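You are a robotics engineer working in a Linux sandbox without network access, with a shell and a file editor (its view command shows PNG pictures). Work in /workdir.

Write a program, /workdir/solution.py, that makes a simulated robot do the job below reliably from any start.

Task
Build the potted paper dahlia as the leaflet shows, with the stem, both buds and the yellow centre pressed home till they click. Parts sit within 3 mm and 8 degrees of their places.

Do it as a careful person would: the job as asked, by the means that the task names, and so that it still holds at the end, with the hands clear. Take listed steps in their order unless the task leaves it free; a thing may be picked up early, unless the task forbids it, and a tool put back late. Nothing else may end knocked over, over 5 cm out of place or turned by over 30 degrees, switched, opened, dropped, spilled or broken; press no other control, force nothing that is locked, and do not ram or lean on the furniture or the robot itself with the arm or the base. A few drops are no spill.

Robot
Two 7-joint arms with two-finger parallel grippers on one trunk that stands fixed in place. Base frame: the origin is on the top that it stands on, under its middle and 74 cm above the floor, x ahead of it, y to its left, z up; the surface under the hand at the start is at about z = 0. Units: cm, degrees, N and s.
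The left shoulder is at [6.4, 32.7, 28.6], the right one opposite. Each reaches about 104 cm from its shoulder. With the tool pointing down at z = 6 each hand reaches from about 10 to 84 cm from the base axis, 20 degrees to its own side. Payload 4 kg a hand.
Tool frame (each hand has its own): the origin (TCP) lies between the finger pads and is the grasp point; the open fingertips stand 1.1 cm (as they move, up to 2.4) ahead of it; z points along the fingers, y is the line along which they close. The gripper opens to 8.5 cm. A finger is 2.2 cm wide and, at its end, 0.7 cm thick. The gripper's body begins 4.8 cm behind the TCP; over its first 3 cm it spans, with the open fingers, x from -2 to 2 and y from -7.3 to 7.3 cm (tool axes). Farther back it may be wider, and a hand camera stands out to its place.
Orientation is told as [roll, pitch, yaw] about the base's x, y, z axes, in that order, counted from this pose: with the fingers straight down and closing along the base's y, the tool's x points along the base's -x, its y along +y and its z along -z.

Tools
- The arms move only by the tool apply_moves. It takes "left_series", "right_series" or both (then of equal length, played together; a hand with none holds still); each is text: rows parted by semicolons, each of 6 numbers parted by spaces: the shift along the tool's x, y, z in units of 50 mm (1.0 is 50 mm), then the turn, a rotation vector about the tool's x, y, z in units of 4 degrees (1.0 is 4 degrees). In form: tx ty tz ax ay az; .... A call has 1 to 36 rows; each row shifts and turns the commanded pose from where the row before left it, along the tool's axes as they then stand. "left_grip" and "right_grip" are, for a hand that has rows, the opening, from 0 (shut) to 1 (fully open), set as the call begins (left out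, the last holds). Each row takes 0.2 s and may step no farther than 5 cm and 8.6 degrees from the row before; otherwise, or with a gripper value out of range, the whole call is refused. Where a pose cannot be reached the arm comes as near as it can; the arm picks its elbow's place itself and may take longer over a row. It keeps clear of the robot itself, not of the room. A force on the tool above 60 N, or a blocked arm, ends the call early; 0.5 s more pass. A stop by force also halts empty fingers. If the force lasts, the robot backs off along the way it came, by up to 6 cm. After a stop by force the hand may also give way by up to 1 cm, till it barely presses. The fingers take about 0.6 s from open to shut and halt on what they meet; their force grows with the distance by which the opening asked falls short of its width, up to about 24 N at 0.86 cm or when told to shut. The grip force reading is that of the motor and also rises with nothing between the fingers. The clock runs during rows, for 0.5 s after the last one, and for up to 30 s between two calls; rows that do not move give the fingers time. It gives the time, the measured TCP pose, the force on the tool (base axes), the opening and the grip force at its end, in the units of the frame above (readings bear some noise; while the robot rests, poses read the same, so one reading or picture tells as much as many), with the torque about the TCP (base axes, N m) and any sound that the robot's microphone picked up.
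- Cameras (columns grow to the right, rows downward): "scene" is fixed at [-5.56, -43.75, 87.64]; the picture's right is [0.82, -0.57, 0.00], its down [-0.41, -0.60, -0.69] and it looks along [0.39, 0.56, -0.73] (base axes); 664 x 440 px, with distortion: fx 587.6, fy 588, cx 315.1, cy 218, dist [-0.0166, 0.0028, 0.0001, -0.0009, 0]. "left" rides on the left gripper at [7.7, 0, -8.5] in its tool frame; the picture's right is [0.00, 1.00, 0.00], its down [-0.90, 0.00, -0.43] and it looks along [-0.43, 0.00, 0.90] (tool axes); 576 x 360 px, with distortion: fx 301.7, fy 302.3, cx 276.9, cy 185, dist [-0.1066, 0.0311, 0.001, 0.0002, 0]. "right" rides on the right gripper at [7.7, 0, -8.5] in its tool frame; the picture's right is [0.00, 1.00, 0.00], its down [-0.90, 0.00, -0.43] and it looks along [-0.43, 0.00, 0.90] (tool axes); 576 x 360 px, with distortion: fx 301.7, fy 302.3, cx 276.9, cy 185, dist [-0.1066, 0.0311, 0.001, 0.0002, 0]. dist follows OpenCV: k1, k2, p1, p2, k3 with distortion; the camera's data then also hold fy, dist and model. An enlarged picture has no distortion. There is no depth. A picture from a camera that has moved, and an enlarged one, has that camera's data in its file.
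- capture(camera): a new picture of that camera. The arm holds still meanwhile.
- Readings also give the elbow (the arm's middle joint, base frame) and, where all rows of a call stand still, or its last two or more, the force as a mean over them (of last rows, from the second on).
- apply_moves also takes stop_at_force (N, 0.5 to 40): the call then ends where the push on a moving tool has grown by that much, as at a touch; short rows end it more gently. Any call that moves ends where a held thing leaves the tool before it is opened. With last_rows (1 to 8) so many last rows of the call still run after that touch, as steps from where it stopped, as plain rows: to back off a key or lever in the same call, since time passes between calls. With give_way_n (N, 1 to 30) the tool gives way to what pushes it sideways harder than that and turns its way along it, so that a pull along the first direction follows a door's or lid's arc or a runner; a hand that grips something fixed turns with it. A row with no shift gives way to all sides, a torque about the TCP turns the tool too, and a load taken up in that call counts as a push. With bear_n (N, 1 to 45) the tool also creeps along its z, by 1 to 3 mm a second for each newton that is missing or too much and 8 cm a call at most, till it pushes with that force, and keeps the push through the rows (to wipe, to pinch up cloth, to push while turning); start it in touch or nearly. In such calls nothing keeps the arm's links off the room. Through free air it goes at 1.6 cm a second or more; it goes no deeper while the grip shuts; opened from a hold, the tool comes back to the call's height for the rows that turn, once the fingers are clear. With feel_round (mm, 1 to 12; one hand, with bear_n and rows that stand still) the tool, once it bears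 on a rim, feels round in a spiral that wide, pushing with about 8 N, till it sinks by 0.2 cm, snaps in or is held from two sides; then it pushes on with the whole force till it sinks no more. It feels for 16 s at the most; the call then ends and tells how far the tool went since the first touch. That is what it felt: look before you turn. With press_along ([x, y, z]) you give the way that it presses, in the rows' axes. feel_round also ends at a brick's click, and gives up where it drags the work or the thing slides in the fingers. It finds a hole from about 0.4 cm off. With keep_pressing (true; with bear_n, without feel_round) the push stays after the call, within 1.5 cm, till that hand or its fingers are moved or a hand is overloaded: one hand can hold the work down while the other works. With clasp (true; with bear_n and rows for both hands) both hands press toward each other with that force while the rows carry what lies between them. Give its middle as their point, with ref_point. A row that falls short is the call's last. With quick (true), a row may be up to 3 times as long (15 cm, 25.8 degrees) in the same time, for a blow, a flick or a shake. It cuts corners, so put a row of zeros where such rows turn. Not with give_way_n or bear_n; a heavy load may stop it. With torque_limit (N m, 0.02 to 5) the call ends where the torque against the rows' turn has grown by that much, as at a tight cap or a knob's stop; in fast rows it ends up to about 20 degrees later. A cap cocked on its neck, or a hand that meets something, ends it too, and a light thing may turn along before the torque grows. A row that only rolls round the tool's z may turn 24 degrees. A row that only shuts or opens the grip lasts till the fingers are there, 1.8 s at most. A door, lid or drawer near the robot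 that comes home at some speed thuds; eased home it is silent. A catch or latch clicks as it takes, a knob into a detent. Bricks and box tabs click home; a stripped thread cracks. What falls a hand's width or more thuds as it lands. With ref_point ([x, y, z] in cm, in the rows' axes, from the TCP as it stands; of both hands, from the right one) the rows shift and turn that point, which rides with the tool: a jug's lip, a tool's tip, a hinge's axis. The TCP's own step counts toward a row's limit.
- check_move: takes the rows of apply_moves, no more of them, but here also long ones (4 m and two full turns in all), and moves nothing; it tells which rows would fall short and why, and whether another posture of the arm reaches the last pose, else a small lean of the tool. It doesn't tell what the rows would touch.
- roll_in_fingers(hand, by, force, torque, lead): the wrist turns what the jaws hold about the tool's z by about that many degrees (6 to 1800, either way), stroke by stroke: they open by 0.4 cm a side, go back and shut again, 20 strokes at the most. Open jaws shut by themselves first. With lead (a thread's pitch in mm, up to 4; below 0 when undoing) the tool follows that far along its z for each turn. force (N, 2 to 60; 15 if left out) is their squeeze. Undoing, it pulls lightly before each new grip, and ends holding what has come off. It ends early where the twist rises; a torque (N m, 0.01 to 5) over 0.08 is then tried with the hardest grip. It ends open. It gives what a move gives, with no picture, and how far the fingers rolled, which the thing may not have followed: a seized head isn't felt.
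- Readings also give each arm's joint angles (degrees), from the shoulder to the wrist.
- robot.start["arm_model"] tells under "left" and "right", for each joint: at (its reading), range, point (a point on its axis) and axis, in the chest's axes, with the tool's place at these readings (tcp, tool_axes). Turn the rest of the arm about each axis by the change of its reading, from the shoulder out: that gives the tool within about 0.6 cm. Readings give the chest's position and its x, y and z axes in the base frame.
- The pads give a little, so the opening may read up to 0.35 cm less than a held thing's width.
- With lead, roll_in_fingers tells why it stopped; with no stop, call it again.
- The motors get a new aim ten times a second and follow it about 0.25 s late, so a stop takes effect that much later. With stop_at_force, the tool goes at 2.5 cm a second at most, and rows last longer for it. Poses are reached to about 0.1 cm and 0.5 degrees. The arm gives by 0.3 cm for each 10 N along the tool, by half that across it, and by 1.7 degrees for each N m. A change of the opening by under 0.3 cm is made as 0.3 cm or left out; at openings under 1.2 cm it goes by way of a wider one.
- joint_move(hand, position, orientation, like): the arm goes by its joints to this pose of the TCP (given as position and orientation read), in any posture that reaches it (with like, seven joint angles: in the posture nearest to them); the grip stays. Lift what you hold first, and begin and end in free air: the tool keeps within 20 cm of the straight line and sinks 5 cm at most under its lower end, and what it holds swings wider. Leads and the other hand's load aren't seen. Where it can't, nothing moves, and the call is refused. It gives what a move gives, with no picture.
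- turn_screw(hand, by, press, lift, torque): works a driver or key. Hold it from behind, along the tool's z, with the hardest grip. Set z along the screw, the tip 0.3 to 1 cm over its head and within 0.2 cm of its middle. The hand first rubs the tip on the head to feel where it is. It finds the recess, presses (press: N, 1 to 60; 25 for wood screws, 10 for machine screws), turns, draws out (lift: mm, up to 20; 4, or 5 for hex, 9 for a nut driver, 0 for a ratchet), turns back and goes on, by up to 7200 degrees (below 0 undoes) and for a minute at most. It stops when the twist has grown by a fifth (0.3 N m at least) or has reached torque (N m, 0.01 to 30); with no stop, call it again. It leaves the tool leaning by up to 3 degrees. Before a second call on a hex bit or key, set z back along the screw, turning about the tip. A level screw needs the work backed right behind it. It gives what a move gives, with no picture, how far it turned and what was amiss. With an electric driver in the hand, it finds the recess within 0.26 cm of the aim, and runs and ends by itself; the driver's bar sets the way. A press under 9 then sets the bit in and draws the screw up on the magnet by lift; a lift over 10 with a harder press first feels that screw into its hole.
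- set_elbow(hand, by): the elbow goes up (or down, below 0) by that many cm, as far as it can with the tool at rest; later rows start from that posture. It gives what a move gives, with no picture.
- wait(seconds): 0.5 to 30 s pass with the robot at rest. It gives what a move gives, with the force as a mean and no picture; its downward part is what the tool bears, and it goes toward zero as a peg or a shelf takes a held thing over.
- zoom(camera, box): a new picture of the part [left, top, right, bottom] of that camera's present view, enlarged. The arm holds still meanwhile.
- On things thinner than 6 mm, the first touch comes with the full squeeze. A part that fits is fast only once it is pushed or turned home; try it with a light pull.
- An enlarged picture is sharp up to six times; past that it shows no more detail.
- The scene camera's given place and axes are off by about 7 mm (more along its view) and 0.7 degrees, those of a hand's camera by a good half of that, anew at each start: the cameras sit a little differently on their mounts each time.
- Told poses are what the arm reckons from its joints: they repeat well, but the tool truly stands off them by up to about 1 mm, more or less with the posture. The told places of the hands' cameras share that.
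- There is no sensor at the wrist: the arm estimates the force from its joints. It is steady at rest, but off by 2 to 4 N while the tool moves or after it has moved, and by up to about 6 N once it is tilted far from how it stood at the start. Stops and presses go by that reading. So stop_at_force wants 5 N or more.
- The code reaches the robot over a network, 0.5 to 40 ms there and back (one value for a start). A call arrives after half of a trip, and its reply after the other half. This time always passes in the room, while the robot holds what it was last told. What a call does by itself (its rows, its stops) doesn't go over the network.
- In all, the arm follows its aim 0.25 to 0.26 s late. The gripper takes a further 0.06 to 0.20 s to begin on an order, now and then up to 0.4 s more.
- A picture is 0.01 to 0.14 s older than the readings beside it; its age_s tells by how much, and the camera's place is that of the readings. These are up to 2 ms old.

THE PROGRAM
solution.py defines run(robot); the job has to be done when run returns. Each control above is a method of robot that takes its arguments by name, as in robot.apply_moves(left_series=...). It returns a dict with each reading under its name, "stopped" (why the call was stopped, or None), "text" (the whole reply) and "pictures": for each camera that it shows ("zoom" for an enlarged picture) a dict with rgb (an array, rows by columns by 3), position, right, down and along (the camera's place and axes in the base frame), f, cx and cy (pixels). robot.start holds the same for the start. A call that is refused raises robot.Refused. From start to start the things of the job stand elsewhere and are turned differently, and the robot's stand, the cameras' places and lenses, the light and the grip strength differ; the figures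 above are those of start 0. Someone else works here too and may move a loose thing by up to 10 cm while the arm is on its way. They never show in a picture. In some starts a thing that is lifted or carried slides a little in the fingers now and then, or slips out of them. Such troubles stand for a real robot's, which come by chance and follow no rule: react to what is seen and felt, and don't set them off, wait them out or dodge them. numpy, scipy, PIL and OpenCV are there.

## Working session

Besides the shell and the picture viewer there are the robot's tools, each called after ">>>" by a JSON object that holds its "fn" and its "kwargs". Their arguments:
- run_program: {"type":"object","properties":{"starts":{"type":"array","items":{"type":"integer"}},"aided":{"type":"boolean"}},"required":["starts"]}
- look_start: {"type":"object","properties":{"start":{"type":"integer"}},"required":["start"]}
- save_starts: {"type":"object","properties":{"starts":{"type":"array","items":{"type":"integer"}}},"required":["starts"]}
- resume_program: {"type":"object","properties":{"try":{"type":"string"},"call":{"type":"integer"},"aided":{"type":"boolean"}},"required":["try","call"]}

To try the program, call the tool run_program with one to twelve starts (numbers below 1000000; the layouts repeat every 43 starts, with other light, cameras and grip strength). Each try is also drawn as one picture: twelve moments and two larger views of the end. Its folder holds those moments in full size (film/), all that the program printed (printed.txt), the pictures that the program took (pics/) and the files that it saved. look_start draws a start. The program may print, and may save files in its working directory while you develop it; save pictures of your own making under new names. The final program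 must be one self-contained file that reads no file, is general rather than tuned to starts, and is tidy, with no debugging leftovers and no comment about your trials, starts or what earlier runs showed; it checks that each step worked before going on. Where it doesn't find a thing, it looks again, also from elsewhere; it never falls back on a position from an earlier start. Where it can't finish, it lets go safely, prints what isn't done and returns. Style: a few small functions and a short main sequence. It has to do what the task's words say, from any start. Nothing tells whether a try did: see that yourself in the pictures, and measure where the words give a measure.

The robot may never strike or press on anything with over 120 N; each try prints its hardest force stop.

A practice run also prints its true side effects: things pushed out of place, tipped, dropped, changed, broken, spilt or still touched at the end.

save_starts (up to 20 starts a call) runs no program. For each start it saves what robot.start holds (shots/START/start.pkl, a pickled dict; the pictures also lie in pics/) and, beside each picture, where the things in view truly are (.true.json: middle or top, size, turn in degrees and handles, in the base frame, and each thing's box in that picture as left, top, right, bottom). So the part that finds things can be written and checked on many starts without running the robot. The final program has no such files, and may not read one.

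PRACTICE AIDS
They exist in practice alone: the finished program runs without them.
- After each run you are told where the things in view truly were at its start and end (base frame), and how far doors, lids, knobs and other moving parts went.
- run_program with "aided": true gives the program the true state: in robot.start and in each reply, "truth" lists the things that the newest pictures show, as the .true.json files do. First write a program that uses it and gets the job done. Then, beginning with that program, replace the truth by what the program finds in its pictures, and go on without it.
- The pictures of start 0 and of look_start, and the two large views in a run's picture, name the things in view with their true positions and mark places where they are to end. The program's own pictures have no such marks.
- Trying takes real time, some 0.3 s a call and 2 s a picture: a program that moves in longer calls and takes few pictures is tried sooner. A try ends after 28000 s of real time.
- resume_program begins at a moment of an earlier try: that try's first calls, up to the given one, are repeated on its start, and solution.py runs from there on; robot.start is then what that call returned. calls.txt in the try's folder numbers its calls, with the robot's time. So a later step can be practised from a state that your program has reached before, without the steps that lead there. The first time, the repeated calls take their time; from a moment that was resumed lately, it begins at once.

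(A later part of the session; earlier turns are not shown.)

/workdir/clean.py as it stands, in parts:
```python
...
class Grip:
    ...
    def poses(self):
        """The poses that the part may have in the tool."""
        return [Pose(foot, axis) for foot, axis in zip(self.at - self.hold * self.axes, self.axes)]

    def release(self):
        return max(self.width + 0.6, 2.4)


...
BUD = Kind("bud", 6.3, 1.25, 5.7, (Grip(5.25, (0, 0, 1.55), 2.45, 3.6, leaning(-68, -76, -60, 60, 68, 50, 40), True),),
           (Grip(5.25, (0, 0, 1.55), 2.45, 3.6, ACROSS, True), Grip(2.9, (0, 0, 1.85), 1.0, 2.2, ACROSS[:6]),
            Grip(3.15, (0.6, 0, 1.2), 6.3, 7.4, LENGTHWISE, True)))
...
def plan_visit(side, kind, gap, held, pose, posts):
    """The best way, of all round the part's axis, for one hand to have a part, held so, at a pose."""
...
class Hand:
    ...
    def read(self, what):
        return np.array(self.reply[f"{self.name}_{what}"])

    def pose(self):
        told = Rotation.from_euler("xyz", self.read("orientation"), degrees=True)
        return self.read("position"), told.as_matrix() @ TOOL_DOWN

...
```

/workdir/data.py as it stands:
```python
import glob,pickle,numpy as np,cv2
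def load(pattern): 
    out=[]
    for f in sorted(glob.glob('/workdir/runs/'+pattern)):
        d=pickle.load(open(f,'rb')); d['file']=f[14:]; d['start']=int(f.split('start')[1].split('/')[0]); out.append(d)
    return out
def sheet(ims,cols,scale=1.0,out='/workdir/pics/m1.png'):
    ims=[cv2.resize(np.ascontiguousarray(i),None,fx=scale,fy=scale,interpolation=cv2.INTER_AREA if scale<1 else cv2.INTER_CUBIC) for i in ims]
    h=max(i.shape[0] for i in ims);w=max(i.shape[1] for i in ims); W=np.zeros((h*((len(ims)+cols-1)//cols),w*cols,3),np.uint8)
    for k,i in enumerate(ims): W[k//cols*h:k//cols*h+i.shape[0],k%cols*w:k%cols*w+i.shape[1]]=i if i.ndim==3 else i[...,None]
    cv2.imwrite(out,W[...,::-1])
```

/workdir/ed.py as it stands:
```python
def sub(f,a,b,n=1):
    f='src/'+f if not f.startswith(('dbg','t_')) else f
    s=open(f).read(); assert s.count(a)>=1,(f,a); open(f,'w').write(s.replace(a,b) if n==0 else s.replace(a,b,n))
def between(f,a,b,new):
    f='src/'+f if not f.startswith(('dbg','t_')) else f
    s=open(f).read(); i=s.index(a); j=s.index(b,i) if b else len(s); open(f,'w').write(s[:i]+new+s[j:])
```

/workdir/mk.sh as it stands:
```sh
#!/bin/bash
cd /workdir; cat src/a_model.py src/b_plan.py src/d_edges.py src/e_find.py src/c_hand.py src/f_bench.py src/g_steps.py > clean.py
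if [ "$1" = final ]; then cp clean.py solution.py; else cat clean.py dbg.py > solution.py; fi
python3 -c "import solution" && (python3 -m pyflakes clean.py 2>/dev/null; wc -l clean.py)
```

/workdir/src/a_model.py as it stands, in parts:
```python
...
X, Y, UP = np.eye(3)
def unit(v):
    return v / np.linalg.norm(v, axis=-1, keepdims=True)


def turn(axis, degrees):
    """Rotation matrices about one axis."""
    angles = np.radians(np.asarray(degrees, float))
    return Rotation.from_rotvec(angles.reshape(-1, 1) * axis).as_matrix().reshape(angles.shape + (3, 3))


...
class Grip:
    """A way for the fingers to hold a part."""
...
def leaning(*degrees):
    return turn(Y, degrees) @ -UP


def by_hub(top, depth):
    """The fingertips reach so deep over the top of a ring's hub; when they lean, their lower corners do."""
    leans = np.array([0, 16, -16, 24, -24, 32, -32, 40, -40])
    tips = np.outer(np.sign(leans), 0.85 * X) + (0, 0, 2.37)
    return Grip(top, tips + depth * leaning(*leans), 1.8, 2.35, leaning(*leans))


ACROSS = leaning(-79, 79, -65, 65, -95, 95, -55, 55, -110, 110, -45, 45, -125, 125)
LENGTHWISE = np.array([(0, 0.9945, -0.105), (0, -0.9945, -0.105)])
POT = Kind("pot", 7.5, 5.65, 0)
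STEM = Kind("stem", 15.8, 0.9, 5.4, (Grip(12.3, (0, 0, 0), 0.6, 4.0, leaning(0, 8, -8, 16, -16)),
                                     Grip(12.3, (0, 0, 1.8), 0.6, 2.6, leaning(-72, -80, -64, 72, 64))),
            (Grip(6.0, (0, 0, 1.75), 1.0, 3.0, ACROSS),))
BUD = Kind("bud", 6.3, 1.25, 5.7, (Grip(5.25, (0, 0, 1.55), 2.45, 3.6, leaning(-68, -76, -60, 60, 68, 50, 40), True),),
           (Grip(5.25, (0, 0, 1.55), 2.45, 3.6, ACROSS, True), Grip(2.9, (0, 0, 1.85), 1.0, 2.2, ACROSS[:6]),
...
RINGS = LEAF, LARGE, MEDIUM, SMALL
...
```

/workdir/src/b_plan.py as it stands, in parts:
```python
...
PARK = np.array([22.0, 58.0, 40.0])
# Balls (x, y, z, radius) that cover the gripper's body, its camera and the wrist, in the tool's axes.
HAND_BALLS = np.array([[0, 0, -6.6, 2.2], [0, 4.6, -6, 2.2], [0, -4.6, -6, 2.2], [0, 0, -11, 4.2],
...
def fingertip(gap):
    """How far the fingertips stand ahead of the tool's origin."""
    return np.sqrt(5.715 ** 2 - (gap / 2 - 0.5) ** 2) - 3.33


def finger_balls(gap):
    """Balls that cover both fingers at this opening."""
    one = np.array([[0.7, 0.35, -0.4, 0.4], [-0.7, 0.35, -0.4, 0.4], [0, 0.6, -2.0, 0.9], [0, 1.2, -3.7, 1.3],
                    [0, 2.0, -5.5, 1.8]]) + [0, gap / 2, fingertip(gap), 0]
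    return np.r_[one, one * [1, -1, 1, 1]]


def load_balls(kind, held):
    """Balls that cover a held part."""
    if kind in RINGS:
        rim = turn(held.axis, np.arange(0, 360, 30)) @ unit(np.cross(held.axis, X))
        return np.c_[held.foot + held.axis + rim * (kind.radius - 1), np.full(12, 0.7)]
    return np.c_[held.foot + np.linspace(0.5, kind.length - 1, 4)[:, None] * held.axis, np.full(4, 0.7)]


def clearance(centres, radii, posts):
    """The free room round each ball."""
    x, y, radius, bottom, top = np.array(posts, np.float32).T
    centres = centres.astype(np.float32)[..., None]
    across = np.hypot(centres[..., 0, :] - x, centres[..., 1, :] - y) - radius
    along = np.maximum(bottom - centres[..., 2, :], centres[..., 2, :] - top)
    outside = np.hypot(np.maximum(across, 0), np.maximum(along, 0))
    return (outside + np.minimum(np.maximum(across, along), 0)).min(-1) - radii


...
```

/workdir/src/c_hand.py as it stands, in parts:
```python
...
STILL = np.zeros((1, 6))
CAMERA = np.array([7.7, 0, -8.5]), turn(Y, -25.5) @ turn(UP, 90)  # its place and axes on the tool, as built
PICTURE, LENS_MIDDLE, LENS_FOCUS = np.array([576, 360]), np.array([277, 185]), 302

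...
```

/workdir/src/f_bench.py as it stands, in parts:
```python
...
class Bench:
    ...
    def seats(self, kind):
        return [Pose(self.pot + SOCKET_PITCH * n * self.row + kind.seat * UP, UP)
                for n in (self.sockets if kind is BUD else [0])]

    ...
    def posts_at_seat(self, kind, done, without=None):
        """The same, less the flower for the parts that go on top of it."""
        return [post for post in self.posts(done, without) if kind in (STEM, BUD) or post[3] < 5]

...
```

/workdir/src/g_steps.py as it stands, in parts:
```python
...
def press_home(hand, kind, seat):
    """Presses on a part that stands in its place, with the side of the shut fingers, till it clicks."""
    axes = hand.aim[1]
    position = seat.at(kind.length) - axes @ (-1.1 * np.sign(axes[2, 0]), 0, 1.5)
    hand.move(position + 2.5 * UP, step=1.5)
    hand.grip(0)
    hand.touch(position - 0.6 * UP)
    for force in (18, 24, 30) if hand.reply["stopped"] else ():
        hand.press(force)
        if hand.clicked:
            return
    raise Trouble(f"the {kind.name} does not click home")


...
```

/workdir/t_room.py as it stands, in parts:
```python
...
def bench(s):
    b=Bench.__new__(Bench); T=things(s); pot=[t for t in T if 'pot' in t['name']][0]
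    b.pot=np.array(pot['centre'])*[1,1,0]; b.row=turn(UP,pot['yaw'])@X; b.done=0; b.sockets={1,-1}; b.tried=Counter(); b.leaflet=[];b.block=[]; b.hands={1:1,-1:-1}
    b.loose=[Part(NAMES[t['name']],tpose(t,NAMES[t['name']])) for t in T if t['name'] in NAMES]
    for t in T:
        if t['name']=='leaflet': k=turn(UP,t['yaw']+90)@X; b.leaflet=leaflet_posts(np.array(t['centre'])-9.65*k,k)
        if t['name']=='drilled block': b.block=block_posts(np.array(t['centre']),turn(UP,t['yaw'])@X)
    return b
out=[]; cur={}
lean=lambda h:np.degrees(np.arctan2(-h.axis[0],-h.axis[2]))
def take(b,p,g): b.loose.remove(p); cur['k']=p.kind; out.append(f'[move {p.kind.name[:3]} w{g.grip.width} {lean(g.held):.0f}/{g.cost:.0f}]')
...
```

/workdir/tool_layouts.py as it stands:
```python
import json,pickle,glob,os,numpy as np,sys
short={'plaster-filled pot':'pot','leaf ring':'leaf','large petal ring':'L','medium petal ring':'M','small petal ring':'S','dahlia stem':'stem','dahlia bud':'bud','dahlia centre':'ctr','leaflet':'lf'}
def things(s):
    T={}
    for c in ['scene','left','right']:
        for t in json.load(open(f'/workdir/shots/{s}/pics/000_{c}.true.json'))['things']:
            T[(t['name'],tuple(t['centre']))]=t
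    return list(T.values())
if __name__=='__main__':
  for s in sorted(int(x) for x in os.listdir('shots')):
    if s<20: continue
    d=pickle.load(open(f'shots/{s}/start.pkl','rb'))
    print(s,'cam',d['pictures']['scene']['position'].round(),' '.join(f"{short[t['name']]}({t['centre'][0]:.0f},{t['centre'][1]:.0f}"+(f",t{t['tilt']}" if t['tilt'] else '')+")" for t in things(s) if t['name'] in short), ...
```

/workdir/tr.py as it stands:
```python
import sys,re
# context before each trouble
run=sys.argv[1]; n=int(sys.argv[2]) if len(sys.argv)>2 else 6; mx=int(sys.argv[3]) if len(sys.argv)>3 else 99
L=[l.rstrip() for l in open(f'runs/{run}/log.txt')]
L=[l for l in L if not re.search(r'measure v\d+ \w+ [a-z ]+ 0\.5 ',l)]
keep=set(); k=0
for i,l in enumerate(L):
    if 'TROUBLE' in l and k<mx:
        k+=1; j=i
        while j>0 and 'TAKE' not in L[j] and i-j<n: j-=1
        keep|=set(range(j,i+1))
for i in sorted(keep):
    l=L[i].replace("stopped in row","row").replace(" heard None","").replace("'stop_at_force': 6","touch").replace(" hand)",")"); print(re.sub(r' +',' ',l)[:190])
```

```bash
cd /workdir && for s in 10 57 60; do echo "== $s"; python3 tr.py 030_start$s 9 4; done; echo == 0;  python3 tr.py 030_start0 6; echo == 55; python3 tr.py 030_start55 4
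```

```text
== 10
[111 175] TAKE bud 1 cost 22.4 width 2.45 lean 60 (46.3 -0.9 2.7)
[115 188] measure v52 left bud 0.3 q 0.42 mid (43.76 -1.41 0.79) tilt 79 az -165 ERR (0.06 -0.01 -0.01) tilt 79 yaw -165.0
[117 189] measure v53 left bud 0.15 q 0.44 mid (43.80 -1.40 0.78) tilt 79 az -165 ERR (0.10 -0.00 -0.02) tilt 79 yaw -165.0
[129 204] squeezed gap 2.38 force 14.3
[132 208] grip v54 bud q 0.44 F 14.0 gap 2.38 at (-0.12 0.00 1.84) lean (62.9 -0.2) tilt 82 TRUE (1.87 -0.01 2.63) tilt 80 err (-0.12 0.02 0.17)
[134 220] carried cost 12.7 (12.5 18.6 11.7)
[137 224] TROUBLE sight_seat the pot is no longer where it was
[195 324] TAKE bud -1 cost 11.7 width 2.45 lean 60 (35.9 19.0 2.7)
[198 329] measure v73 right bud 0.3 q 0.43 mid (34.46 20.87 0.79) tilt 79 az 125 ERR (0.16 -0.03 -0.01) tilt 80 yaw -179.0
[200 330] measure v74 right bud 0.15 q 0.44 mid (34.43 20.86 0.77) tilt 79 az 125 ERR (0.13 -0.04 -0.03) tilt 80 yaw -179.0
[212 343] squeezed gap 2.38 force 13.4
[215 347] grip v75 bud q 0.41 F 13.5 gap 2.38 at (-0.20 0.01 1.76) lean (63.6 1.3) tilt 83 TRUE (1.90 -0.07 2.54) tilt 80 err (-0.22 0.04 0.15)
[216 347] REFUSED joint_move it found no way there; nothing moved
[218 350] REFUSED joint_move it found no way there; nothing moved
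[218 350] TROUBLE carry the right arm found no way: it found no way there; nothing moved
[245 396] TAKE bud -1 cost 15.7 width 2.45 lean 60 (35.8 18.6 2.7)
[248 405] measure v89 right bud 0.3 q 0.43 mid (34.46 20.98 0.79) tilt 79 az 125 ERR (0.06 -0.02 -0.01) tilt 80 yaw -179.0
[250 406] measure v90 right bud 0.15 q 0.44 mid (34.46 20.97 0.78) tilt 79 az 125 ERR (0.06 -0.03 -0.02) tilt 80 yaw -179.0
[262 419] squeezed gap 2.38 force 14.0
[265 423] grip v91 bud q 0.41 F 13.6 gap 2.38 at (-0.10 0.01 1.86) lean (63.3 0.4) tilt 82 TRUE (1.98 -0.02 2.56) tilt 80 err (-0.20 0.01 0.24)
[266 423] REFUSED joint_move it found no way there; nothing moved
[268 426] REFUSED joint_move it found no way there; nothing moved
[268 426] TROUBLE carry the right arm found no way: it found no way there; nothing moved
[270 431] PUT DOWN bud (32.7 23.5 0.2)
[271 432] right {} (35.88 18.97 7.01) F (2 -2 -1) gap 1.84 | row 2 (right): the held thing left the tool
[271 432] TROUBLE put_down the bud slipped out of the fingers
== 57
[153 248] TAKE bud 1 cost 12.0 width 2.45 lean 60 (49.6 -12.7 2.7)
[156 264] measure v62 left bud 0.3 q 0.47 mid (51.79 -11.94 0.79) tilt 79 az 28 ERR (-0.11 -0.04 -0.01) tilt 79 yaw 28.0
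[158 265] measure v63 left bud 0.15 q 0.47 mid (51.76 -11.97 0.77) tilt 79 az 28 ERR (-0.14 -0.07 -0.03) tilt 79 yaw 28.0
[167 275] squeezed gap 2.34 force 11.4
[170 279] grip v64 bud q 0.47 F 11.0 gap 2.34 at (-0.02 -0.00 1.82) lean (62.2 -1.6) tilt 81 TRUE (2.07 0.11 2.64) tilt 79 err (-0.23 -0.05 0.17)
[172 285] carried cost 8.3 (16.1 10.9 11.8)
[175 289] seat v65 q 0.17 (13.72 10.66 5.70) moved (-0.83 0.12 0.00)
[176 289] grip v66 bud q 0.20 F 11.3 gap 2.34 at (-0.02 -0.00 1.82) lean (62.2 -1.6) tilt 0 TRUE (1.99 0.10 2.60) tilt 2 err (-0.16 -0.04 0.20)
[178 292] left {touch} (15.33 11.05 13.53) F (1 -3 -0) gap 2.42 | row 7 (left): FORCE
[182 295] TROUBLE sight_seat the pot is no longer where it was
[210 354] TAKE bud 1 cost 16.0 width 2.45 lean 60 (49.6 -12.8 2.7)
[214 373] measure v81 left bud 0.3 q 0.46 mid (51.82 -11.99 0.78) tilt 79 az 28 ERR (-0.08 0.01 -0.02) tilt 80 yaw -28.0
[216 374] measure v82 left bud 0.15 q 0.47 mid (51.78 -11.98 0.77) tilt 79 az 28 ERR (-0.12 0.02 -0.03) tilt 80 yaw -28.0
[228 389] squeezed gap 2.34 force 14.8
[231 393] grip v83 bud q 0.47 F 15.1 gap 2.34 at (0.03 0.00 1.77) lean (62.7 -0.3) tilt 82 TRUE (2.09 0.00 2.62) tilt 80 err (-0.19 0.01 0.12)
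[233 400] carried cost 8.4 (15.2 11.1 11.8)
[236 403] TROUBLE sight_seat the pot is no longer where it was
[281 487] grip v100 bud q 0.51 F 11.1 gap 2.34 at (-0.21 -0.04 1.61) lean (60.6 3.7) tilt 80 TRUE (1.70 -0.04 2.49) tilt 77 err (-0.09 -0.14 0.15)
[283 494] carried cost 14.3 (15.2 10.7 11.6)
[286 498] seat v101 q 0.36 (14.75 10.75 5.70) moved (1.02 0.09 0.00)
[287 498] grip v102 bud q 0.35 F 10.9 gap 2.31 at (-0.66 -0.05 1.17) lean (56.2 4.2) tilt 4 TRUE (1.31 -0.10 2.05) tilt 7 err (-0.23 -0.10 0.29)
[289 502] entered (0.01 0.00 0.86)
[293 508] right {touch} (15.44 10.95 16.28) F (-1 -1 -0) gap 0.24 | row 4 (right): FORCE
[294 510] right {'bear_n': 18} (15.44 11.02 16.24) F (-0 -3 19) gap 0.24 | None
[296 514] right {'bear_n': 24} (15.43 10.99 16.19) F (-1 -3 23) gap 0.24 | None
[298 518] right {'bear_n': 30} (15.33 11.04 15.56) F (-0 -5 27) gap 0.21 | None
[299 520] TROUBLE build_in the bud does not click home
[302 524] REFUSED joint_move it found no way there; nothing moved
[307 542] pot v104 (17.54 10.72 0.00) (0.97 0.23 0.00) q 0.32
[372 721] TROUBLE build_in the bud is nowhere to be seen
== 60
[108 163] TAKE bud 1 cost 15.9 width 2.45 lean 60 (30.8 -34.3 2.7)
[112 194] measure v49 left bud 0.3 q 0.49 mid (33.59 -34.10 0.80) tilt 79 az 6 ERR (0.19 -0.10 0.00) tilt 79 yaw 66.0
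[114 195] measure v50 left bud 0.15 q 0.49 mid (33.39 -33.99 0.81) tilt 79 az 6 ERR (-0.01 0.01 0.01) tilt 79 yaw 66.0
[123 205] squeezed gap 2.37 force 14.3
[126 209] grip v51 bud q 0.50 F 14.0 gap 2.37 at (-0.11 -0.03 1.77) lean (62.4 1.1) tilt 81 TRUE (1.76 -0.05 2.58) tilt 80 err (-0.01 -0.01 0.16)
[128 218] carried cost 13.1 (44.1 -2.7 11.7)
[131 221] TROUBLE sight_seat the pot is no longer where it was
[161 284] TAKE bud 1 cost 19.5 width 2.45 lean 60 (30.7 -33.9 2.7)
[165 304] measure v67 left bud 0.3 q 0.48 mid (33.42 -33.98 0.79) tilt 79 az 6 ERR (0.02 0.12 -0.01) tilt 80 yaw 62.0
[167 305] measure v68 left bud 0.15 q 0.49 mid (33.42 -34.03 0.80) tilt 79 az 6 ERR (0.02 0.07 -0.00) tilt 80 yaw 62.0
[176 316] squeezed gap 2.37 force 14.4
[179 320] grip v69 bud q 0.50 F 13.7 gap 2.37 at (-0.05 -0.00 1.73) lean (62.9 -0.5) tilt 82 TRUE (1.88 0.09 2.44) tilt 80 err (-0.06 -0.08 0.25)
[181 329] carried cost 13.4 (44.2 -2.8 11.7)
[184 332] TROUBLE sight_seat the pot is no longer where it was
[232 428] grip v88 bud q 0.51 F 14.7 gap 2.37 at (-0.01 -0.00 1.82) lean (63.6 -0.9) tilt 83 TRUE (1.90 0.14 2.52) tilt 80 err (-0.03 -0.11 0.23)
[234 437] carried cost 13.8 (44.1 -2.7 11.7)
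[237 440] seat v89 q 0.16 (44.74 -3.90 5.70) moved (-0.19 0.22 0.00)
[238 440] grip v90 bud q 0.22 F 14.2 gap 2.37 at (-0.01 -0.00 1.82) lean (63.6 -0.9) tilt 0 TRUE (1.99 0.09 2.62) tilt 2 err (-0.12 -0.06 0.14)
[240 445] entered (0.04 0.04 0.82)
[244 450] left {touch} (44.24 -3.22 16.22) F (1 -0 -1) gap 0.29 | row 3 (left): FORCE
[245 452] left {'bear_n': 18} (44.21 -3.29 16.17) F (-2 1 18) gap 0.29 | None
[247 456] left {'bear_n': 24} (44.26 -3.32 16.16) F (-2 3 24) gap 0.29 | None
[249 461] left {'bear_n': 30} (44.31 -3.40 15.47) F (-1 -1 26) gap 0.23 | None
[250 462] TROUBLE build_in the bud does not click home
[257 485] pot v92 (43.15 -1.61 0.00) (-0.60 0.80 0.00) q 0.28
[322 662] TROUBLE build_in the bud is nowhere to be seen
== 0
[211 375] TAKE medium ring 1 cost 0.2 width 1.8 lean -0 (45.5 30.5 3.3)
[214 383] measure v64 left medium ring 0.3 q 0.46 mid (45.76 30.89 1.62) tilt 0 az -180 ERR (0.06 0.19 0.02) tilt 0 yaw -83.0
[216 385] measure v65 left medium ring 0.15 q 0.44 mid (45.71 30.93 1.63) tilt 0 az -180 ERR (0.01 0.23 0.03) tilt 0 yaw -83.0
[219 389] left {touch} (45.74 30.95 3.45) F (-0 0 2) gap 2.4 | row 8 (left): FORCE
[223 394] left {} (45.40 30.34 26.07) F (-1 -2 -2) gap 0.0 heard thud | row 7 (left): the held thing left the tool
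[223 394] TROUBLE take the medium ring slipped out of the fingers
== 55
[177 287] TAKE leaf ring 1 cost 2.0 width 1.8 lean 16 (52.5 47.3 3.1)
[180 303] measure v66 left leaf ring 0.3 q 0.44 mid (52.64 48.13 0.68) tilt 0 az -180 ERR (-0.06 0.43 -0.02) tilt 0 yaw -83.0
[182 304] measure v67 left leaf ring 0.15 q 0.07 mid (52.51 47.93 0.68) tilt 0 az -180 ERR (1.81 0.33 -0.02) tilt 0 yaw -83.0
[182 304] TROUBLE take the leaf ring is no longer where it was
```

```bash
cd /workdir && python3 lv.py 030_start10 54 55 030_start57 65 66 101 102 030_start60 52 89 90; grep -h "TAKE bud" runs/02[678]*/log.txt runs/030*/log.txt | awk '{print $9,$10,$11,$12}' | sed 's/.*width//' | awk '{print $1,$3}' | sort | uniq -c
```

```text
      2 -68 -19.4
      1 -68 -21.6
      1 -68 -36.8
      2 -68 17.3
      1 -68 6.1
      1 -68 6.7
      1 -68 8.7
      1 -76 -0.7
      1 -76 -15.3
      1 -76 -19.6
      1 -76 -19.7
      1 -76 -19.8
      1 -76 -30.2
      1 -76 5.9
      1 1.0 -79
      1 1.0 79
     28 2.45 -68
     17 2.45 -76
      1 2.45 40
     12 2.45 60
      3 2.45 68
      1 2.45 79
      3 6.3 -0
      1 79 13.5
      1 79 13.7
      1 lean (11.4
      1 lean (18.8
      1 lean (18.9
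      1 lean (19.4
      1 lean (19.5
      1 lean (2.5
      1 lean (2.7
      1 lean (28.9
      2 lean (33.5
      1 lean (39.2
      1 lean (42.8
      1 lean (46.2
      1 lean (47.3
      1 lean (48.0
      1 lean (55.7
      1 lean (55.8
```

View /workdir/pics/m1.png

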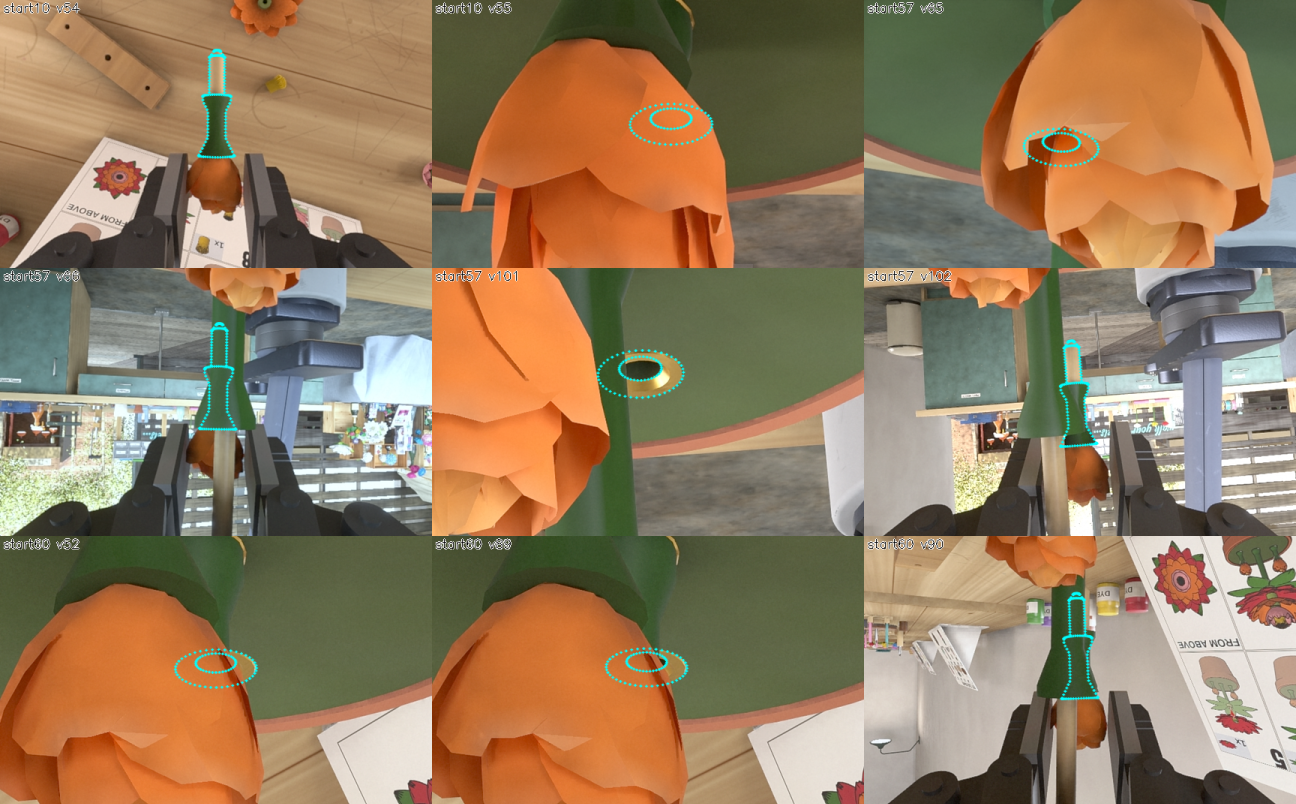

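```bash
cd /workdir && cat > e4.py <<'EOF'
from ed import *
between('a_model.py','def by_hub','ACROSS =','''def by_hub(top, depth):
    """The fingertips reach so deep over the top of a ring's hub; when they lean, their lower corners do."""
    leans = np.array([0, 16, -16, 24, -24, 32, -32, 40, -40])
    tips = np.outer(np.sign(leans), 0.85 * X) + (0, 0, 2.37)
    return Grip(top, tips + depth * leaning(*leans), 1.8, 2.35, leaning(*leans))


def by_head(*leans):
    """The pads take the head of a lying bud, the nearer to their lower corners the more they lean over the table."""
    at = np.outer(np.array(leans) - 79 * np.sign(leans), X / 100) + (0, 0, 1.55)
    return Grip(5.25, at, 2.45, 3.6, leaning(*leans), True)


''')
sub('a_model.py','(Grip(5.25, (0, 0, 1.55), 2.45, 3.6, leaning(-68, -76, -60, 60, 68, 50, 40), True),),','(by_head(-68, -76, -60, 60, 50, 40, 68, 32),),')
sub('c_hand.py','''CAMERA = np.array([7.7, 0, -8.5]), turn(Y, -25.5) @ turn(UP, 90)  # its place and axes on the tool, as built
''','')
sub('b_plan.py','''# Balls (x, y, z, radius) that cover''','''CAMERA = np.array([7.7, 0, -8.5]), turn(Y, -25.5) @ turn(UP, 90)  # its place and axes on the tool, as built
# Balls (x, y, z, radius) that cover''')
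between('b_plan.py','def finger_balls','def clearance','''def finger_balls(gap):
    """Balls that cover both fingers at this opening, and the space between them."""
    one = np.array([[0.7, 0.35, -0.4, 0.4], [-0.7, 0.35, -0.4, 0.4], [0, 0.6, -2.0, 0.9], [0, 1.2, -3.7, 1.3],
                    [0, 2.0, -5.5, 1.8]]) + [0, gap / 2, fingertip(gap), 0]
    return np.r_[one, one * [1, -1, 1, 1], one[2:4] * [1, 0, 1, 1]]


def load_balls(kind, held):
    """Balls that cover a held part and the camera's line of sight to its foot."""
    if kind in RINGS:
        rim = turn(held.axis, np.arange(0, 360, 30)) @ unit(np.cross(held.axis, X))
        return np.c_[held.at(1) + rim * (kind.radius - 1), np.full(12, 0.7)]
    centres = np.r_[held.at(np.linspace(0.5, kind.length - 1, 4)), np.linspace(held.foot, CAMERA[0], 9)[1:-2]]
    return np.c_[centres, np.full(10, 0.7)]


''')
sub('g_steps.py','''    """Presses on a part that stands in its place, with the side of the shut fingers, till it clicks."""
    axes = hand.aim[1]
    position = seat.at(kind.length) - axes @ (-1.1 * np.sign(axes[2, 0]), 0, 1.5)
''','''    """Presses on a part that stands in its place, with the lower corner of the shut fingers, till it clicks."""
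    axes = hand.aim[1]
    position = seat.at(kind.length) - axes @ (-1.1 * np.sign(axes[2, 0]), 0, fingertip(0) - axes[2, 0] ** 2)
''')
EOF
python3 e4.py && ./mk.sh && (python3 t_room.py $(seq 0 2 42) > o1.txt & python3 t_room.py $(seq 1 2 42) > o2.txt; wait; sort -n o1.txt o2.txt)
```

```text
1102 clean.py
0 ste:L-0/1 bud:R-68/1 bud:L-76/8 lea:L16/5 lar:L-0/0 med:L-0/0 sma:R-0/1 cen:L-78/12 10s
1 ste:R-0/1 bud:L-68/1 bud:R-76/16 lea:L-0/0 lar:L16/2 med:R-0/0 sma:R-0/0 cen:R-78/6 11s
2 ste:R-0/1 bud:L-68/4 bud:R60/6 lea:R16/2 lar:L16/2 med:R-0/0 sma:R-0/0 absent 10s
3 ste:R-0/1 bud:L-68/0 bud:R-76/15 lea:R-0/0 lar:R16/2 med:R-0/0 sma:L16/16 cen:R-70/1 11s
4 [move bud w1.0 -79/10] [move cen w2.2 -79/1] ste:L-0/1 bud:L-68/2 bud:L-68/8 lea:R-0/0 lar:L-0/0 med:R-0/0 sma:R-0/0 cen:L-70/2 10s
5 [move bud w2.45 -95/10] ste:L-0/1 bud:L-76/3 [move bud w2.45 -79/1] bud:R40/11 lea:R16/2 lar:L-0/0 med:R24/10 sma:L16/11 cen:L-70/11 4s
6 [move cen w2.8 -0/7] ste:R8/2 bud:L-68/2 bud:R-68/3 lea:R-0/0 lar:L-0/0 med:L-0/0 sma:L-0/0 cen:R-70/0 10s
7 ste:R-0/1 bud:R-68/2 bud:L-68/12 lea:L16/3 lar:L-0/0 med:R-0/0 sma:R-0/0 cen:L-70/1 11s
8 ste:L8/2 bud:R-68/1 bud:R-68/2 lea:L-0/0 lar:L-0/0 med:R-0/0 sma:R-0/1 cen:R-70/1 10s
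9 ste:R-0/1 bud:R-76/3 bud:L-76/13 lea:L16/4 lar:L16/3 med:R-0/0 sma:R-0/0 cen:R-70/0 12s
10 ste:R-0/1 bud:R-76/2 bud:L60/32 lea:R-16/4 lar:L16/3 med:R-0/0 sma:L8/3 cen:R-70/1 19s
11 [move cen w2.8 -0/8] ste:L-0/1 bud:R-68/1 bud:L-76/7 lea:R-0/1 lar:L-0/0 med:L-0/0 sma:R8/6 cen:R-70/0 11s
12 ste:R8/2 bud:L-68/2 bud:R-68/3 lea:L16/2 lar:L16/2 med:L-0/1 sma:R-0/1 absent 10s
13 ste:L-0/1 bud:R-68/1 bud:L-76/2 lea:R16/2 lar:L-0/0 med:R-0/0 sma:R-0/0 cen:R-70/10 10s
14 [move cen w2.2 -79/1] ste:R-0/1 bud:L-68/2 bud:L32/15 lea:L16/2 lar:L-0/1 med:R-0/0 sma:L-0/0 cen:L-78/11 12s
15 ste:R-0/1 bud:R-68/1 bud:R-60/11 lea:R-0/0 lar:R16/2 med:R-0/0 sma:R8/5 cen:R-70/2 12s
16 ste:R-0/1 bud:R-68/1 bud:L-68/2 lea:R16/2 lar:L-0/0 med:L-0/0 sma:R-0/0 cen:R-70/1 9s
17 ste:R-0/1 bud:R-68/1 [move bud w2.45 -79/3] bud:R-76/5 lea:R16/2 lar:L-0/0 med:L-0/0 sma:R-0/0 cen:L-70/1 12s
18 ste:L-0/1 bud:R-68/2 bud:L-76/3 lea:L-0/0 lar:L-0/0 med:R-0/0 sma:R-0/0 cen:R-78/10 10s
19 ste:R-0/1 bud:L-68/1 bud:R-76/5 lea:R-0/0 lar:L-0/0 med:L-0/0 sma:R24/8 cen:R-78/4 10s
20 [move bud w1.0 79/9] ste:R-0/1 bud:L-68/1 bud:L-68/1 lea:R-0/0 lar:L-0/0 med:R-0/0 sma:R-0/0 cen:L-78/3 9s
21 [move bud w2.45 -79/13] ste:L-0/1 bud:R-68/0 bud:L-68/5 lea:L24/8 lar:L-0/0 med:R16/2 sma:R8/3 cen:R-70/1 10s
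22 [move cen w2.2 79/4] ste:R-0/1 bud:L-68/2 bud:R50/17 lea:L16/2 lar:L-0/0 med:R-0/0 sma:R-0/0 cen:R-78/7 11s
23 [move cen w2.2 -79/3] ste:R8/2 bud:R-68/0 bud:L-76/8 lea:L16/2 lar:L16/2 med:R-0/0 sma:R-0/0 cen:L-78/4 11s
24 ste:L-0/1 bud:R-68/1 bud:R40/12 lea:L-0/0 lar:L-0/0 med:R-0/0 sma:R-0/3 cen:R-70/0 10s
25 ste:R-0/1 bud:R-76/3 bud:R50/10 lea:L-0/1 lar:L-0/0 med:L-0/0 absent absent 7s
26 [move cen w2.2 79/5] ste:L-0/1 bud:R-68/1 bud:L-76/4 lea:L16/5 lar:L-0/0 med:R-0/0 sma:R-0/4 cen:L-78/3 10s
27 ste:R-0/1 bud:R-68/1 bud:NONE lea:R16/2 lar:L-0/0 med:L-0/0 sma:R-0/0 cen:L-70/1 18s
28 ste:R-0/1 bud:L-76/2 bud:R-76/10 lea:R16/2 lar:L-0/0 med:R-0/0 sma:R-0/0 cen:R-78/5 10s
29 [move cen w2.2 79/3] ste:R-0/1 bud:R-68/1 bud:L-68/9 lea:L16/2 lar:L-0/0 med:R-0/1 sma:R-0/0 cen:R-78/10 11s
30 ste:L8/2 bud:L-68/3 bud:R68/18 lea:L16/3 lar:L-0/0 med:L-0/0 sma:R-0/0 cen:R-70/5 11s
31 ste:L-0/1 bud:R-76/9 bud:R-76/16 lea:L16/2 lar:L-0/0 med:R-0/1 sma:R-0/0 cen:R-70/2 11s
32 ste:L8/2 bud:R-68/0 [move bud w2.45 -79/0] bud:L40/12 lea:L-0/0 lar:L-0/0 med:L16/2 sma:R8/2 cen:R-70/0 13s
33 ste:R-0/1 bud:R-68/1 bud:R32/27 lea:L16/3 lar:R16/2 med:R-0/0 sma:R-0/0 cen:R-70/2 22s
34 ste:L-0/1 bud:L-68/1 bud:R-68/4 lea:L16/2 lar:L-0/0 med:L-0/0 sma:R-0/0 cen:R-78/5 10s
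35 ste:L-0/1 bud:R-68/1 bud:L-68/2 lea:L16/2 lar:L-0/0 med:L-0/0 sma:R-0/0 cen:L-70/1 12s
36 ste:R-0/1 [move bud w6.3 -0/16] bud:L-68/2 bud:R-68/15 lea:L-0/1 lar:L-0/0 med:L-0/0 sma:R-0/0 cen:R-78/12 11s
37 ste:R-0/1 [move bud w6.3 -0/18] bud:R-68/1 bud:L-76/9 lea:L-0/1 lar:L-0/0 med:R-0/0 sma:R-0/0 cen:L-70/2 13s
38 [move cen w2.2 -79/0] ste:R-0/1 bud:R-68/1 bud:L-68/2 lea:R16/2 lar:L-0/0 med:R16/2 sma:R-0/0 cen:L-78/2 11s
39 ste:R8/2 bud:R-68/0 bud:L-76/7 lea:L16/2 lar:L-0/1 med:L-0/1 sma:R8/2 cen:R-70/4 12s
40 ste:R8/2 bud:R-68/2 bud:R-60/18 lea:L16/3 lar:L-0/1 med:L24/8 sma:R8/3 cen:R-70/2 12s
41 [move cen w2.2 -79/7] ste:L-0/1 bud:R-76/3 bud:L-76/13 lea:L16/2 lar:L-0/0 med:R-0/0 sma:R-0/0 cen:R-78/2 12s
42 ste:L-0/1 bud:L-76/4 bud:NONE lea:L16/2 lar:L-0/0 med:R-0/0 sma:R-0/0 cen:L-70/1 20s
```

```bash
cd /workdir && cat > t13.py <<'EOF'
from t_room import *
np.set_printoptions(precision=1,suppress=True)
for s in map(int,sys.argv[1:]):
    b=bench(s); print('layout',s,'pot',b.pot,'row',np.round(b.row,2), [(p.kind.name[:3],p.pose.foot[:2].round(0).tolist()) for p in b.loose if p.kind in RINGS])
    g=by_head(-76,-68,-60,68,60,50,40,32,24,16)
    for n in (1,-1):
        b.sockets={n}; out=[]
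        for h in g.poses():
            vs=[plan_visit(side,BUD,g.release(),h,b.seats(BUD)[0],b.posts_at_seat(BUD,2)) for side in (1,-1)]
            out.append(f"{lean(h):.0f}:"+'/'.join(f'{v.cost:.0f}' for v in vs))
        print('  ',b.seats(BUD)[0].foot[:2],' '.join(out))
EOF
python3 t13.py 10 27 33 42 14 22 30 40 1 31
```

```text
layout 10 pot [13.8 18.7  0. ] row [-1.  -0.1  0. ] [('lea', [23.0, 42.0]), ('lar', [10.0, -18.0]), ('med', [26.0, 4.0]), ('sma', [43.0, 36.0])]
   [10.8 18.5] -76:29/26 -68:25/28 -60:21/inf 68:25/28 60:21/inf 50:13/inf 40:11/inf 32:inf/12 24:9/4 16:inf/8
   [16.8 18.9] -76:3/0 -68:4/0 -60:4/0 68:4/0 60:4/0 50:3/0 40:3/0 32:2/0 24:4/2 16:11/9
layout 27 pot [14.1  1.1  0. ] row [-1.  -0.1  0. ] [('lea', [23.0, 37.0]), ('lar', [25.0, -32.0]), ('med', [35.0, 8.0]), ('sma', [22.0, 18.0])]
   [11.1  0.8] -76:inf/inf -68:inf/inf -60:inf/inf 68:inf/inf 60:inf/inf 50:inf/inf 40:inf/inf 32:inf/inf 24:7/8 16:inf/inf
   [17.1  1.4] -76:1/1 -68:1/1 -60:1/1 68:0/1 60:1/0 50:0/0 40:0/0 32:0/0 24:2/2 16:7/7
layout 33 pot [13.7 18.6  0. ] row [ 1.  -0.2  0. ] [('lea', [42.0, 38.0]), ('lar', [15.0, -5.0]), ('med', [31.0, 21.0]), ('sma', [42.0, 16.0])]
   [16.7 18.1] -76:4/0 -68:4/0 -60:4/0 68:5/0 60:4/0 50:4/0 40:2/0 32:2/0 24:3/2 16:10/7
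   [10.7 19.1] -76:29/26 -68:26/28 -60:21/inf 68:26/28 60:21/inf 50:14/inf 40:inf/inf 32:inf/12 24:15/5 16:inf/8
layout 42 pot [15.7  4.8  0. ] row [0.7 0.8 0. ] [('lea', [32.0, 48.0]), ('lar', [25.0, -28.0]), ('med', [34.0, 21.0]), ('sma', [16.0, 22.0])]
   [17.7  7.1] -76:2/6 -68:2/7 -60:1/7 68:1/7 60:1/7 50:1/5 40:0/3 32:1/2 24:2/4 16:10/11
   [13.7  2.5] -76:inf/inf -68:inf/inf -60:inf/inf 68:inf/inf 60:inf/inf 50:inf/inf 40:inf/inf 32:6/inf 24:4/5 16:7/8
layout 14 pot [17.6 11.1  0. ] row [1.  0.2 0. ] [('lea', [30.0, 48.0]), ('lar', [19.0, -16.0]), ('med', [26.0, 28.0]), ('sma', [43.0, 34.0])]
   [20.5 11.7] -76:2/1 -68:2/0 -60:2/0 68:2/0 60:2/0 50:1/0 40:1/0 32:0/0 24:2/2 16:7/8
   [14.7 10.5] -76:22/inf -68:20/inf -60:17/inf 68:21/inf 60:16/inf 50:14/inf 40:9/9 32:3/4 24:3/3 16:11/7
layout 22 pot [27.5 -0.1  0. ] row [-1.   0.1  0. ] [('lea', [32.0, 48.0]), ('lar', [28.0, -21.0]), ('med', [38.0, 25.0]), ('sma', [19.0, 16.0])]
   [24.5  0.1] -76:inf/inf -68:inf/inf -60:12/12 68:inf/inf 60:12/12 50:5/4 40:0/0 32:0/0 24:2/2 16:7/7
   [30.5 -0.3] -76:2/1 -68:2/1 -60:2/1 68:2/1 60:2/1 50:2/0 40:1/0 32:0/0 24:2/2 16:9/8
layout 30 pot [37.8  7.5  0. ] row [-1.  -0.1  0. ] [('lea', [24.0, 47.0]), ('lar', [26.0, -17.0]), ('med', [42.0, 28.0]), ('sma', [23.0, 21.0])]
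   [34.8  7.1] -76:3/2 -68:2/0 -60:1/0 68:0/0 60:0/0 50:0/0 40:0/0 32:0/0 24:2/2 16:7/7
   [40.8  7.9] -76:5/inf -68:6/6 -60:4/5 68:6/6 60:4/5 50:2/5 40:2/3 32:1/2 24:3/4 16:9/11
layout 40 pot [25.4 18.5  0. ] row [1.  0.1 0. ] [('lea', [17.0, 54.0]), ('lar', [25.0, -14.0]), ('med', [25.0, 32.0]), ('sma', [13.0, 13.0])]
   [28.4 18.9] -76:4/3 -68:3/1 -60:3/1 68:3/1 60:3/1 50:3/1 40:2/1 32:1/1 24:3/3 16:8/10
   [22.4 18.1] -76:inf/inf -68:inf/inf -60:inf/8 68:inf/inf 60:inf/8 50:5/3 40:2/0 32:3/0 24:5/2 16:inf/7
layout 1 pot [28.8 -5.4  0. ] row [0.5 0.8 0. ] [('lea', [47.0, 40.0]), ('lar', [22.0, -36.0]), ('med', [39.0, 18.0]), ('sma', [15.0, 7.0])]
   [30.4 -2.9] -76:1/inf -68:1/inf -60:0/inf 68:0/inf 60:0/inf 50:0/inf 40:0/12 32:0/5 24:2/6 16:7/10
   [27.2 -7.9] -76:inf/5 -68:9/6 -60:5/7 68:9/5 60:5/5 50:1/6 40:0/4 32:0/4 24:2/5 16:8/12
layout 31 pot [32.4  9.9  0. ] row [ 0.8 -0.5  0. ] [('lea', [31.0, 51.0]), ('lar', [28.0, -15.0]), ('med', [36.0, 30.0]), ('sma', [18.0, 18.0])]
   [34.9  8.3] -76:inf/1 -68:inf/0 -60:inf/0 68:inf/0 60:inf/0 50:inf/0 40:7/0 32:5/0 24:5/2 16:10/7
   [29.9 11.5] -76:inf/6 -68:inf/3 -60:inf/1 68:inf/3 60:inf/1 50:5/0 40:4/0 32:4/0 24:5/2 16:13/8
```

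```bash
cd /workdir && cat > e5.py <<'EOF'
from ed import *
sub('a_model.py','by_head(-68, -76, -60, 60, 50, 40, 68, 32)','by_head(-68, -76, -60, 50, 40, 32, 24, 60)')
EOF
python3 e5.py && ./mk.sh && python3 - <<'EOF'
import glob,re
for f in sorted(glob.glob('/workdir/runs/0[23]*/log.txt')):
    L=open(f).read().splitlines(); take=''
    for i,l in enumerate(L):
        if 'TAKE' in l: take=l
        if 'left the tool' in l:
            nxt=L[i+1][11:45] if i+1<len(L) else ''
            m=re.search(r'\(([-\d. ]+)\) F',l)
            print(f.split('/')[3],take[:11],take[16:30],l[:11],m.group(1) if m else '',re.search(r'gap [\d.]+',l).group(0),'thud' in l,nxt)
EOF
python3 t_room.py 10 27 33 42 14
```

```text
1102 clean.py
023_start0 [156  280]  medium ring 1  [167  296]  42.25 17.83 39.01 gap 0.0 False TROUBLE carry the medium ring slip
026_start0 [ 56  106]  bud -1 cost 0. [ 79  168]  42.53 10.92 9.12 gap 1.59 False TROUBLE build_in the bud slipped o
026_start0 [115  271]  bud -1 cost 1. [136  310]  42.67 10.59 14.71 gap 1.53 False TROUBLE enter the bud slipped out 
026_start1 [104  192]  bud 1 cost 0.0 [128  254]  25.14 -8.38 10.75 gap 0.8 False TROUBLE build_in the bud slipped o
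026_start1 [222  551]  bud 1 cost 2.3 [244  602]  25.63 -8.35 9.36 gap 1.88 False TROUBLE build_in the bud slipped o
026_start10 [ 59  112]  bud -1 cost 0. [ 80  155]  18.32 17.74 9.22 gap 1.73 False TROUBLE build_in the bud slipped o
026_start10 [226  670]  bud -1 cost 12 [234  702]  45.97 -0.67 2.81 gap 2.41 False    squeezed gap 2.38 force 15.6
026_start10 [226  670]  bud -1 cost 12 [237  705]  45.97 -0.63 6.85 gap 1.87 False TROUBLE take the bud slipped out o
026_start11 [101  205]  bud 1 cost 1.0 [123  253]  24.13 10.00 9.13 gap 1.78 False TROUBLE build_in the bud slipped o
026_start2 [ 79  144]  bud -1 cost 0. [ 86  157]  28.77 -4.61 2.87 gap 2.33 False    squeezed gap 2.2 force 15.6
026_start2 [ 79  144]  bud -1 cost 0. [100  180]  17.69 10.29 9.52 gap 1.64 False TROUBLE build_in the bud slipped o
026_start2 [277  740]  bud 1 cost 1.2 [293  790]  43.84 9.37 39.62 gap 1.92 True TROUBLE carry the bud slipped out 
026_start2 [298  802]  bud 1 cost 0.3 [319  840]  18.83 19.33 11.14 gap 1.64 False TROUBLE build_in the bud slipped o
026_start3 [ 57  108]  bud 1 cost 0.0 [ 81  178]  30.62 -12.96 9.38 gap 2.87 False TROUBLE build_in the bud slipped o
026_start4 [ 79  136]  bud 1 cost 0.9 [ 99  179]  38.35 14.32 9.89 gap 2.29 False TROUBLE build_in the bud slipped o
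026_start5 [ 50  107]  bud -1 cost 0. [ 58  130]  2.99 15.58 2.83 gap 2.32 False    squeezed gap 2.13 force 22.7
026_start5 [ 50  107]  bud -1 cost 0. [ 75  160]  28.74 -21.03 10.39 gap 1.43 False TROUBLE build_in the bud slipped o
026_start6 [106  213]  bud -1 cost 2. [129  271]  38.50 -5.76 9.57 gap 1.75 False TROUBLE build_in the bud slipped o
026_start7 [ 58  113]  bud -1 cost 0. [ 79  164]  37.42 -5.78 10.88 gap 1.76 False TROUBLE build_in the bud slipped o
026_start8 [ 53   95]  bud -1 cost 0. [ 77  160]  41.98 5.35 9.33 gap 1.83 False TROUBLE build_in the bud slipped o
026_start9 [ 58  110]  bud -1 cost 0. [ 79  153]  16.97 16.07 9.02 gap 1.75 False TROUBLE build_in the bud slipped o
028_start0 [183  361]  medium ring 1  [200  392]  51.76 8.89 29.58 gap 0.0 False TROUBLE sight_seat the medium ring
028_start0 [259  531]  medium ring -1 [283  593]  50.62 8.26 13.34 gap 0.0 False TROUBLE clear_hands the medium rin
028_start11 [266  576]  medium ring 1  [277  605]  35.33 6.07 24.00 gap 0.0 True TROUBLE take the medium ring slipp
028_start36 [ 96  157]  bud -1 cost 2. [117  210]  32.10 -1.73 11.31 gap 2.02 False TROUBLE enter the bud slipped out 
028_start9 [164  316]  leaf ring 1 co [183  356]  3.39 19.14 30.77 gap 0.0 True TROUBLE sight_seat the leaf ring s
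028_start9 [200  392]  leaf ring -1 c [217  428]  3.80 23.75 29.84 gap 0.0 True TROUBLE sight_seat the leaf ring s
028_start9 [256  519]  leaf ring -1 c [273  560]  6.05 22.88 30.74 gap 0.0 True TROUBLE sight_seat the leaf ring s
028_start9 [290  603]  leaf ring -1 c [307  638]  9.30 25.24 29.88 gap 0.0 True TROUBLE sight_seat the leaf ring s
029_start0   [ 99  136]  46.44 29.54 7.21 gap 0.0 False EXP the medium ring slipped out of
029_start0   [132  193]  45.82 29.13 7.40 gap 0.0 False EXP the medium ring slipped out of
030_start0 [211  375]  medium ring 1  [223  394]  45.40 30.34 26.07 gap 0.0 True TROUBLE take the medium ring slipp
030_start0 [270  489]  small ring -1  [281  519]  29.28 26.15 3.42 gap 4.89 False     right {} (29.27 26.15 3.45) F 
030_start0 [270  489]  small ring -1  [284  523]  29.27 26.15 3.45 gap 4.65 False    squeezed gap 4.53 force 11.4
030_start10 [245  396]  bud -1 cost 15 [271  432]  35.88 18.97 7.01 gap 1.84 False TROUBLE put_down the bud slipped o
10 ste:R-0/1 bud:R-76/2 [move bud w2.45 79/2] bud:R24/14 lea:R-16/4 lar:L16/3 med:R-0/0 sma:L8/3 cen:R-70/1 13s
27 ste:R-0/1 bud:R-68/1 bud:NONE lea:R16/2 lar:L-0/0 med:L-0/0 sma:R-0/0 cen:L-70/1 18s
33 ste:R-0/1 bud:R-68/1 bud:R24/17 lea:L16/3 lar:R16/2 med:R-0/0 sma:R-0/0 cen:R-70/2 11s
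42 ste:L-0/1 bud:L-76/4 [move bud w2.45 -79/1] bud:L32/14 lea:L16/2 lar:L-0/0 med:R-0/0 sma:R-0/0 cen:L-70/1 14s
14 [move cen w2.2 -79/1] ste:R-0/1 bud:L-68/2 bud:L32/12 lea:L16/2 lar:L-0/1 med:R-0/0 sma:L-0/0 cen:L-78/11 10s
```

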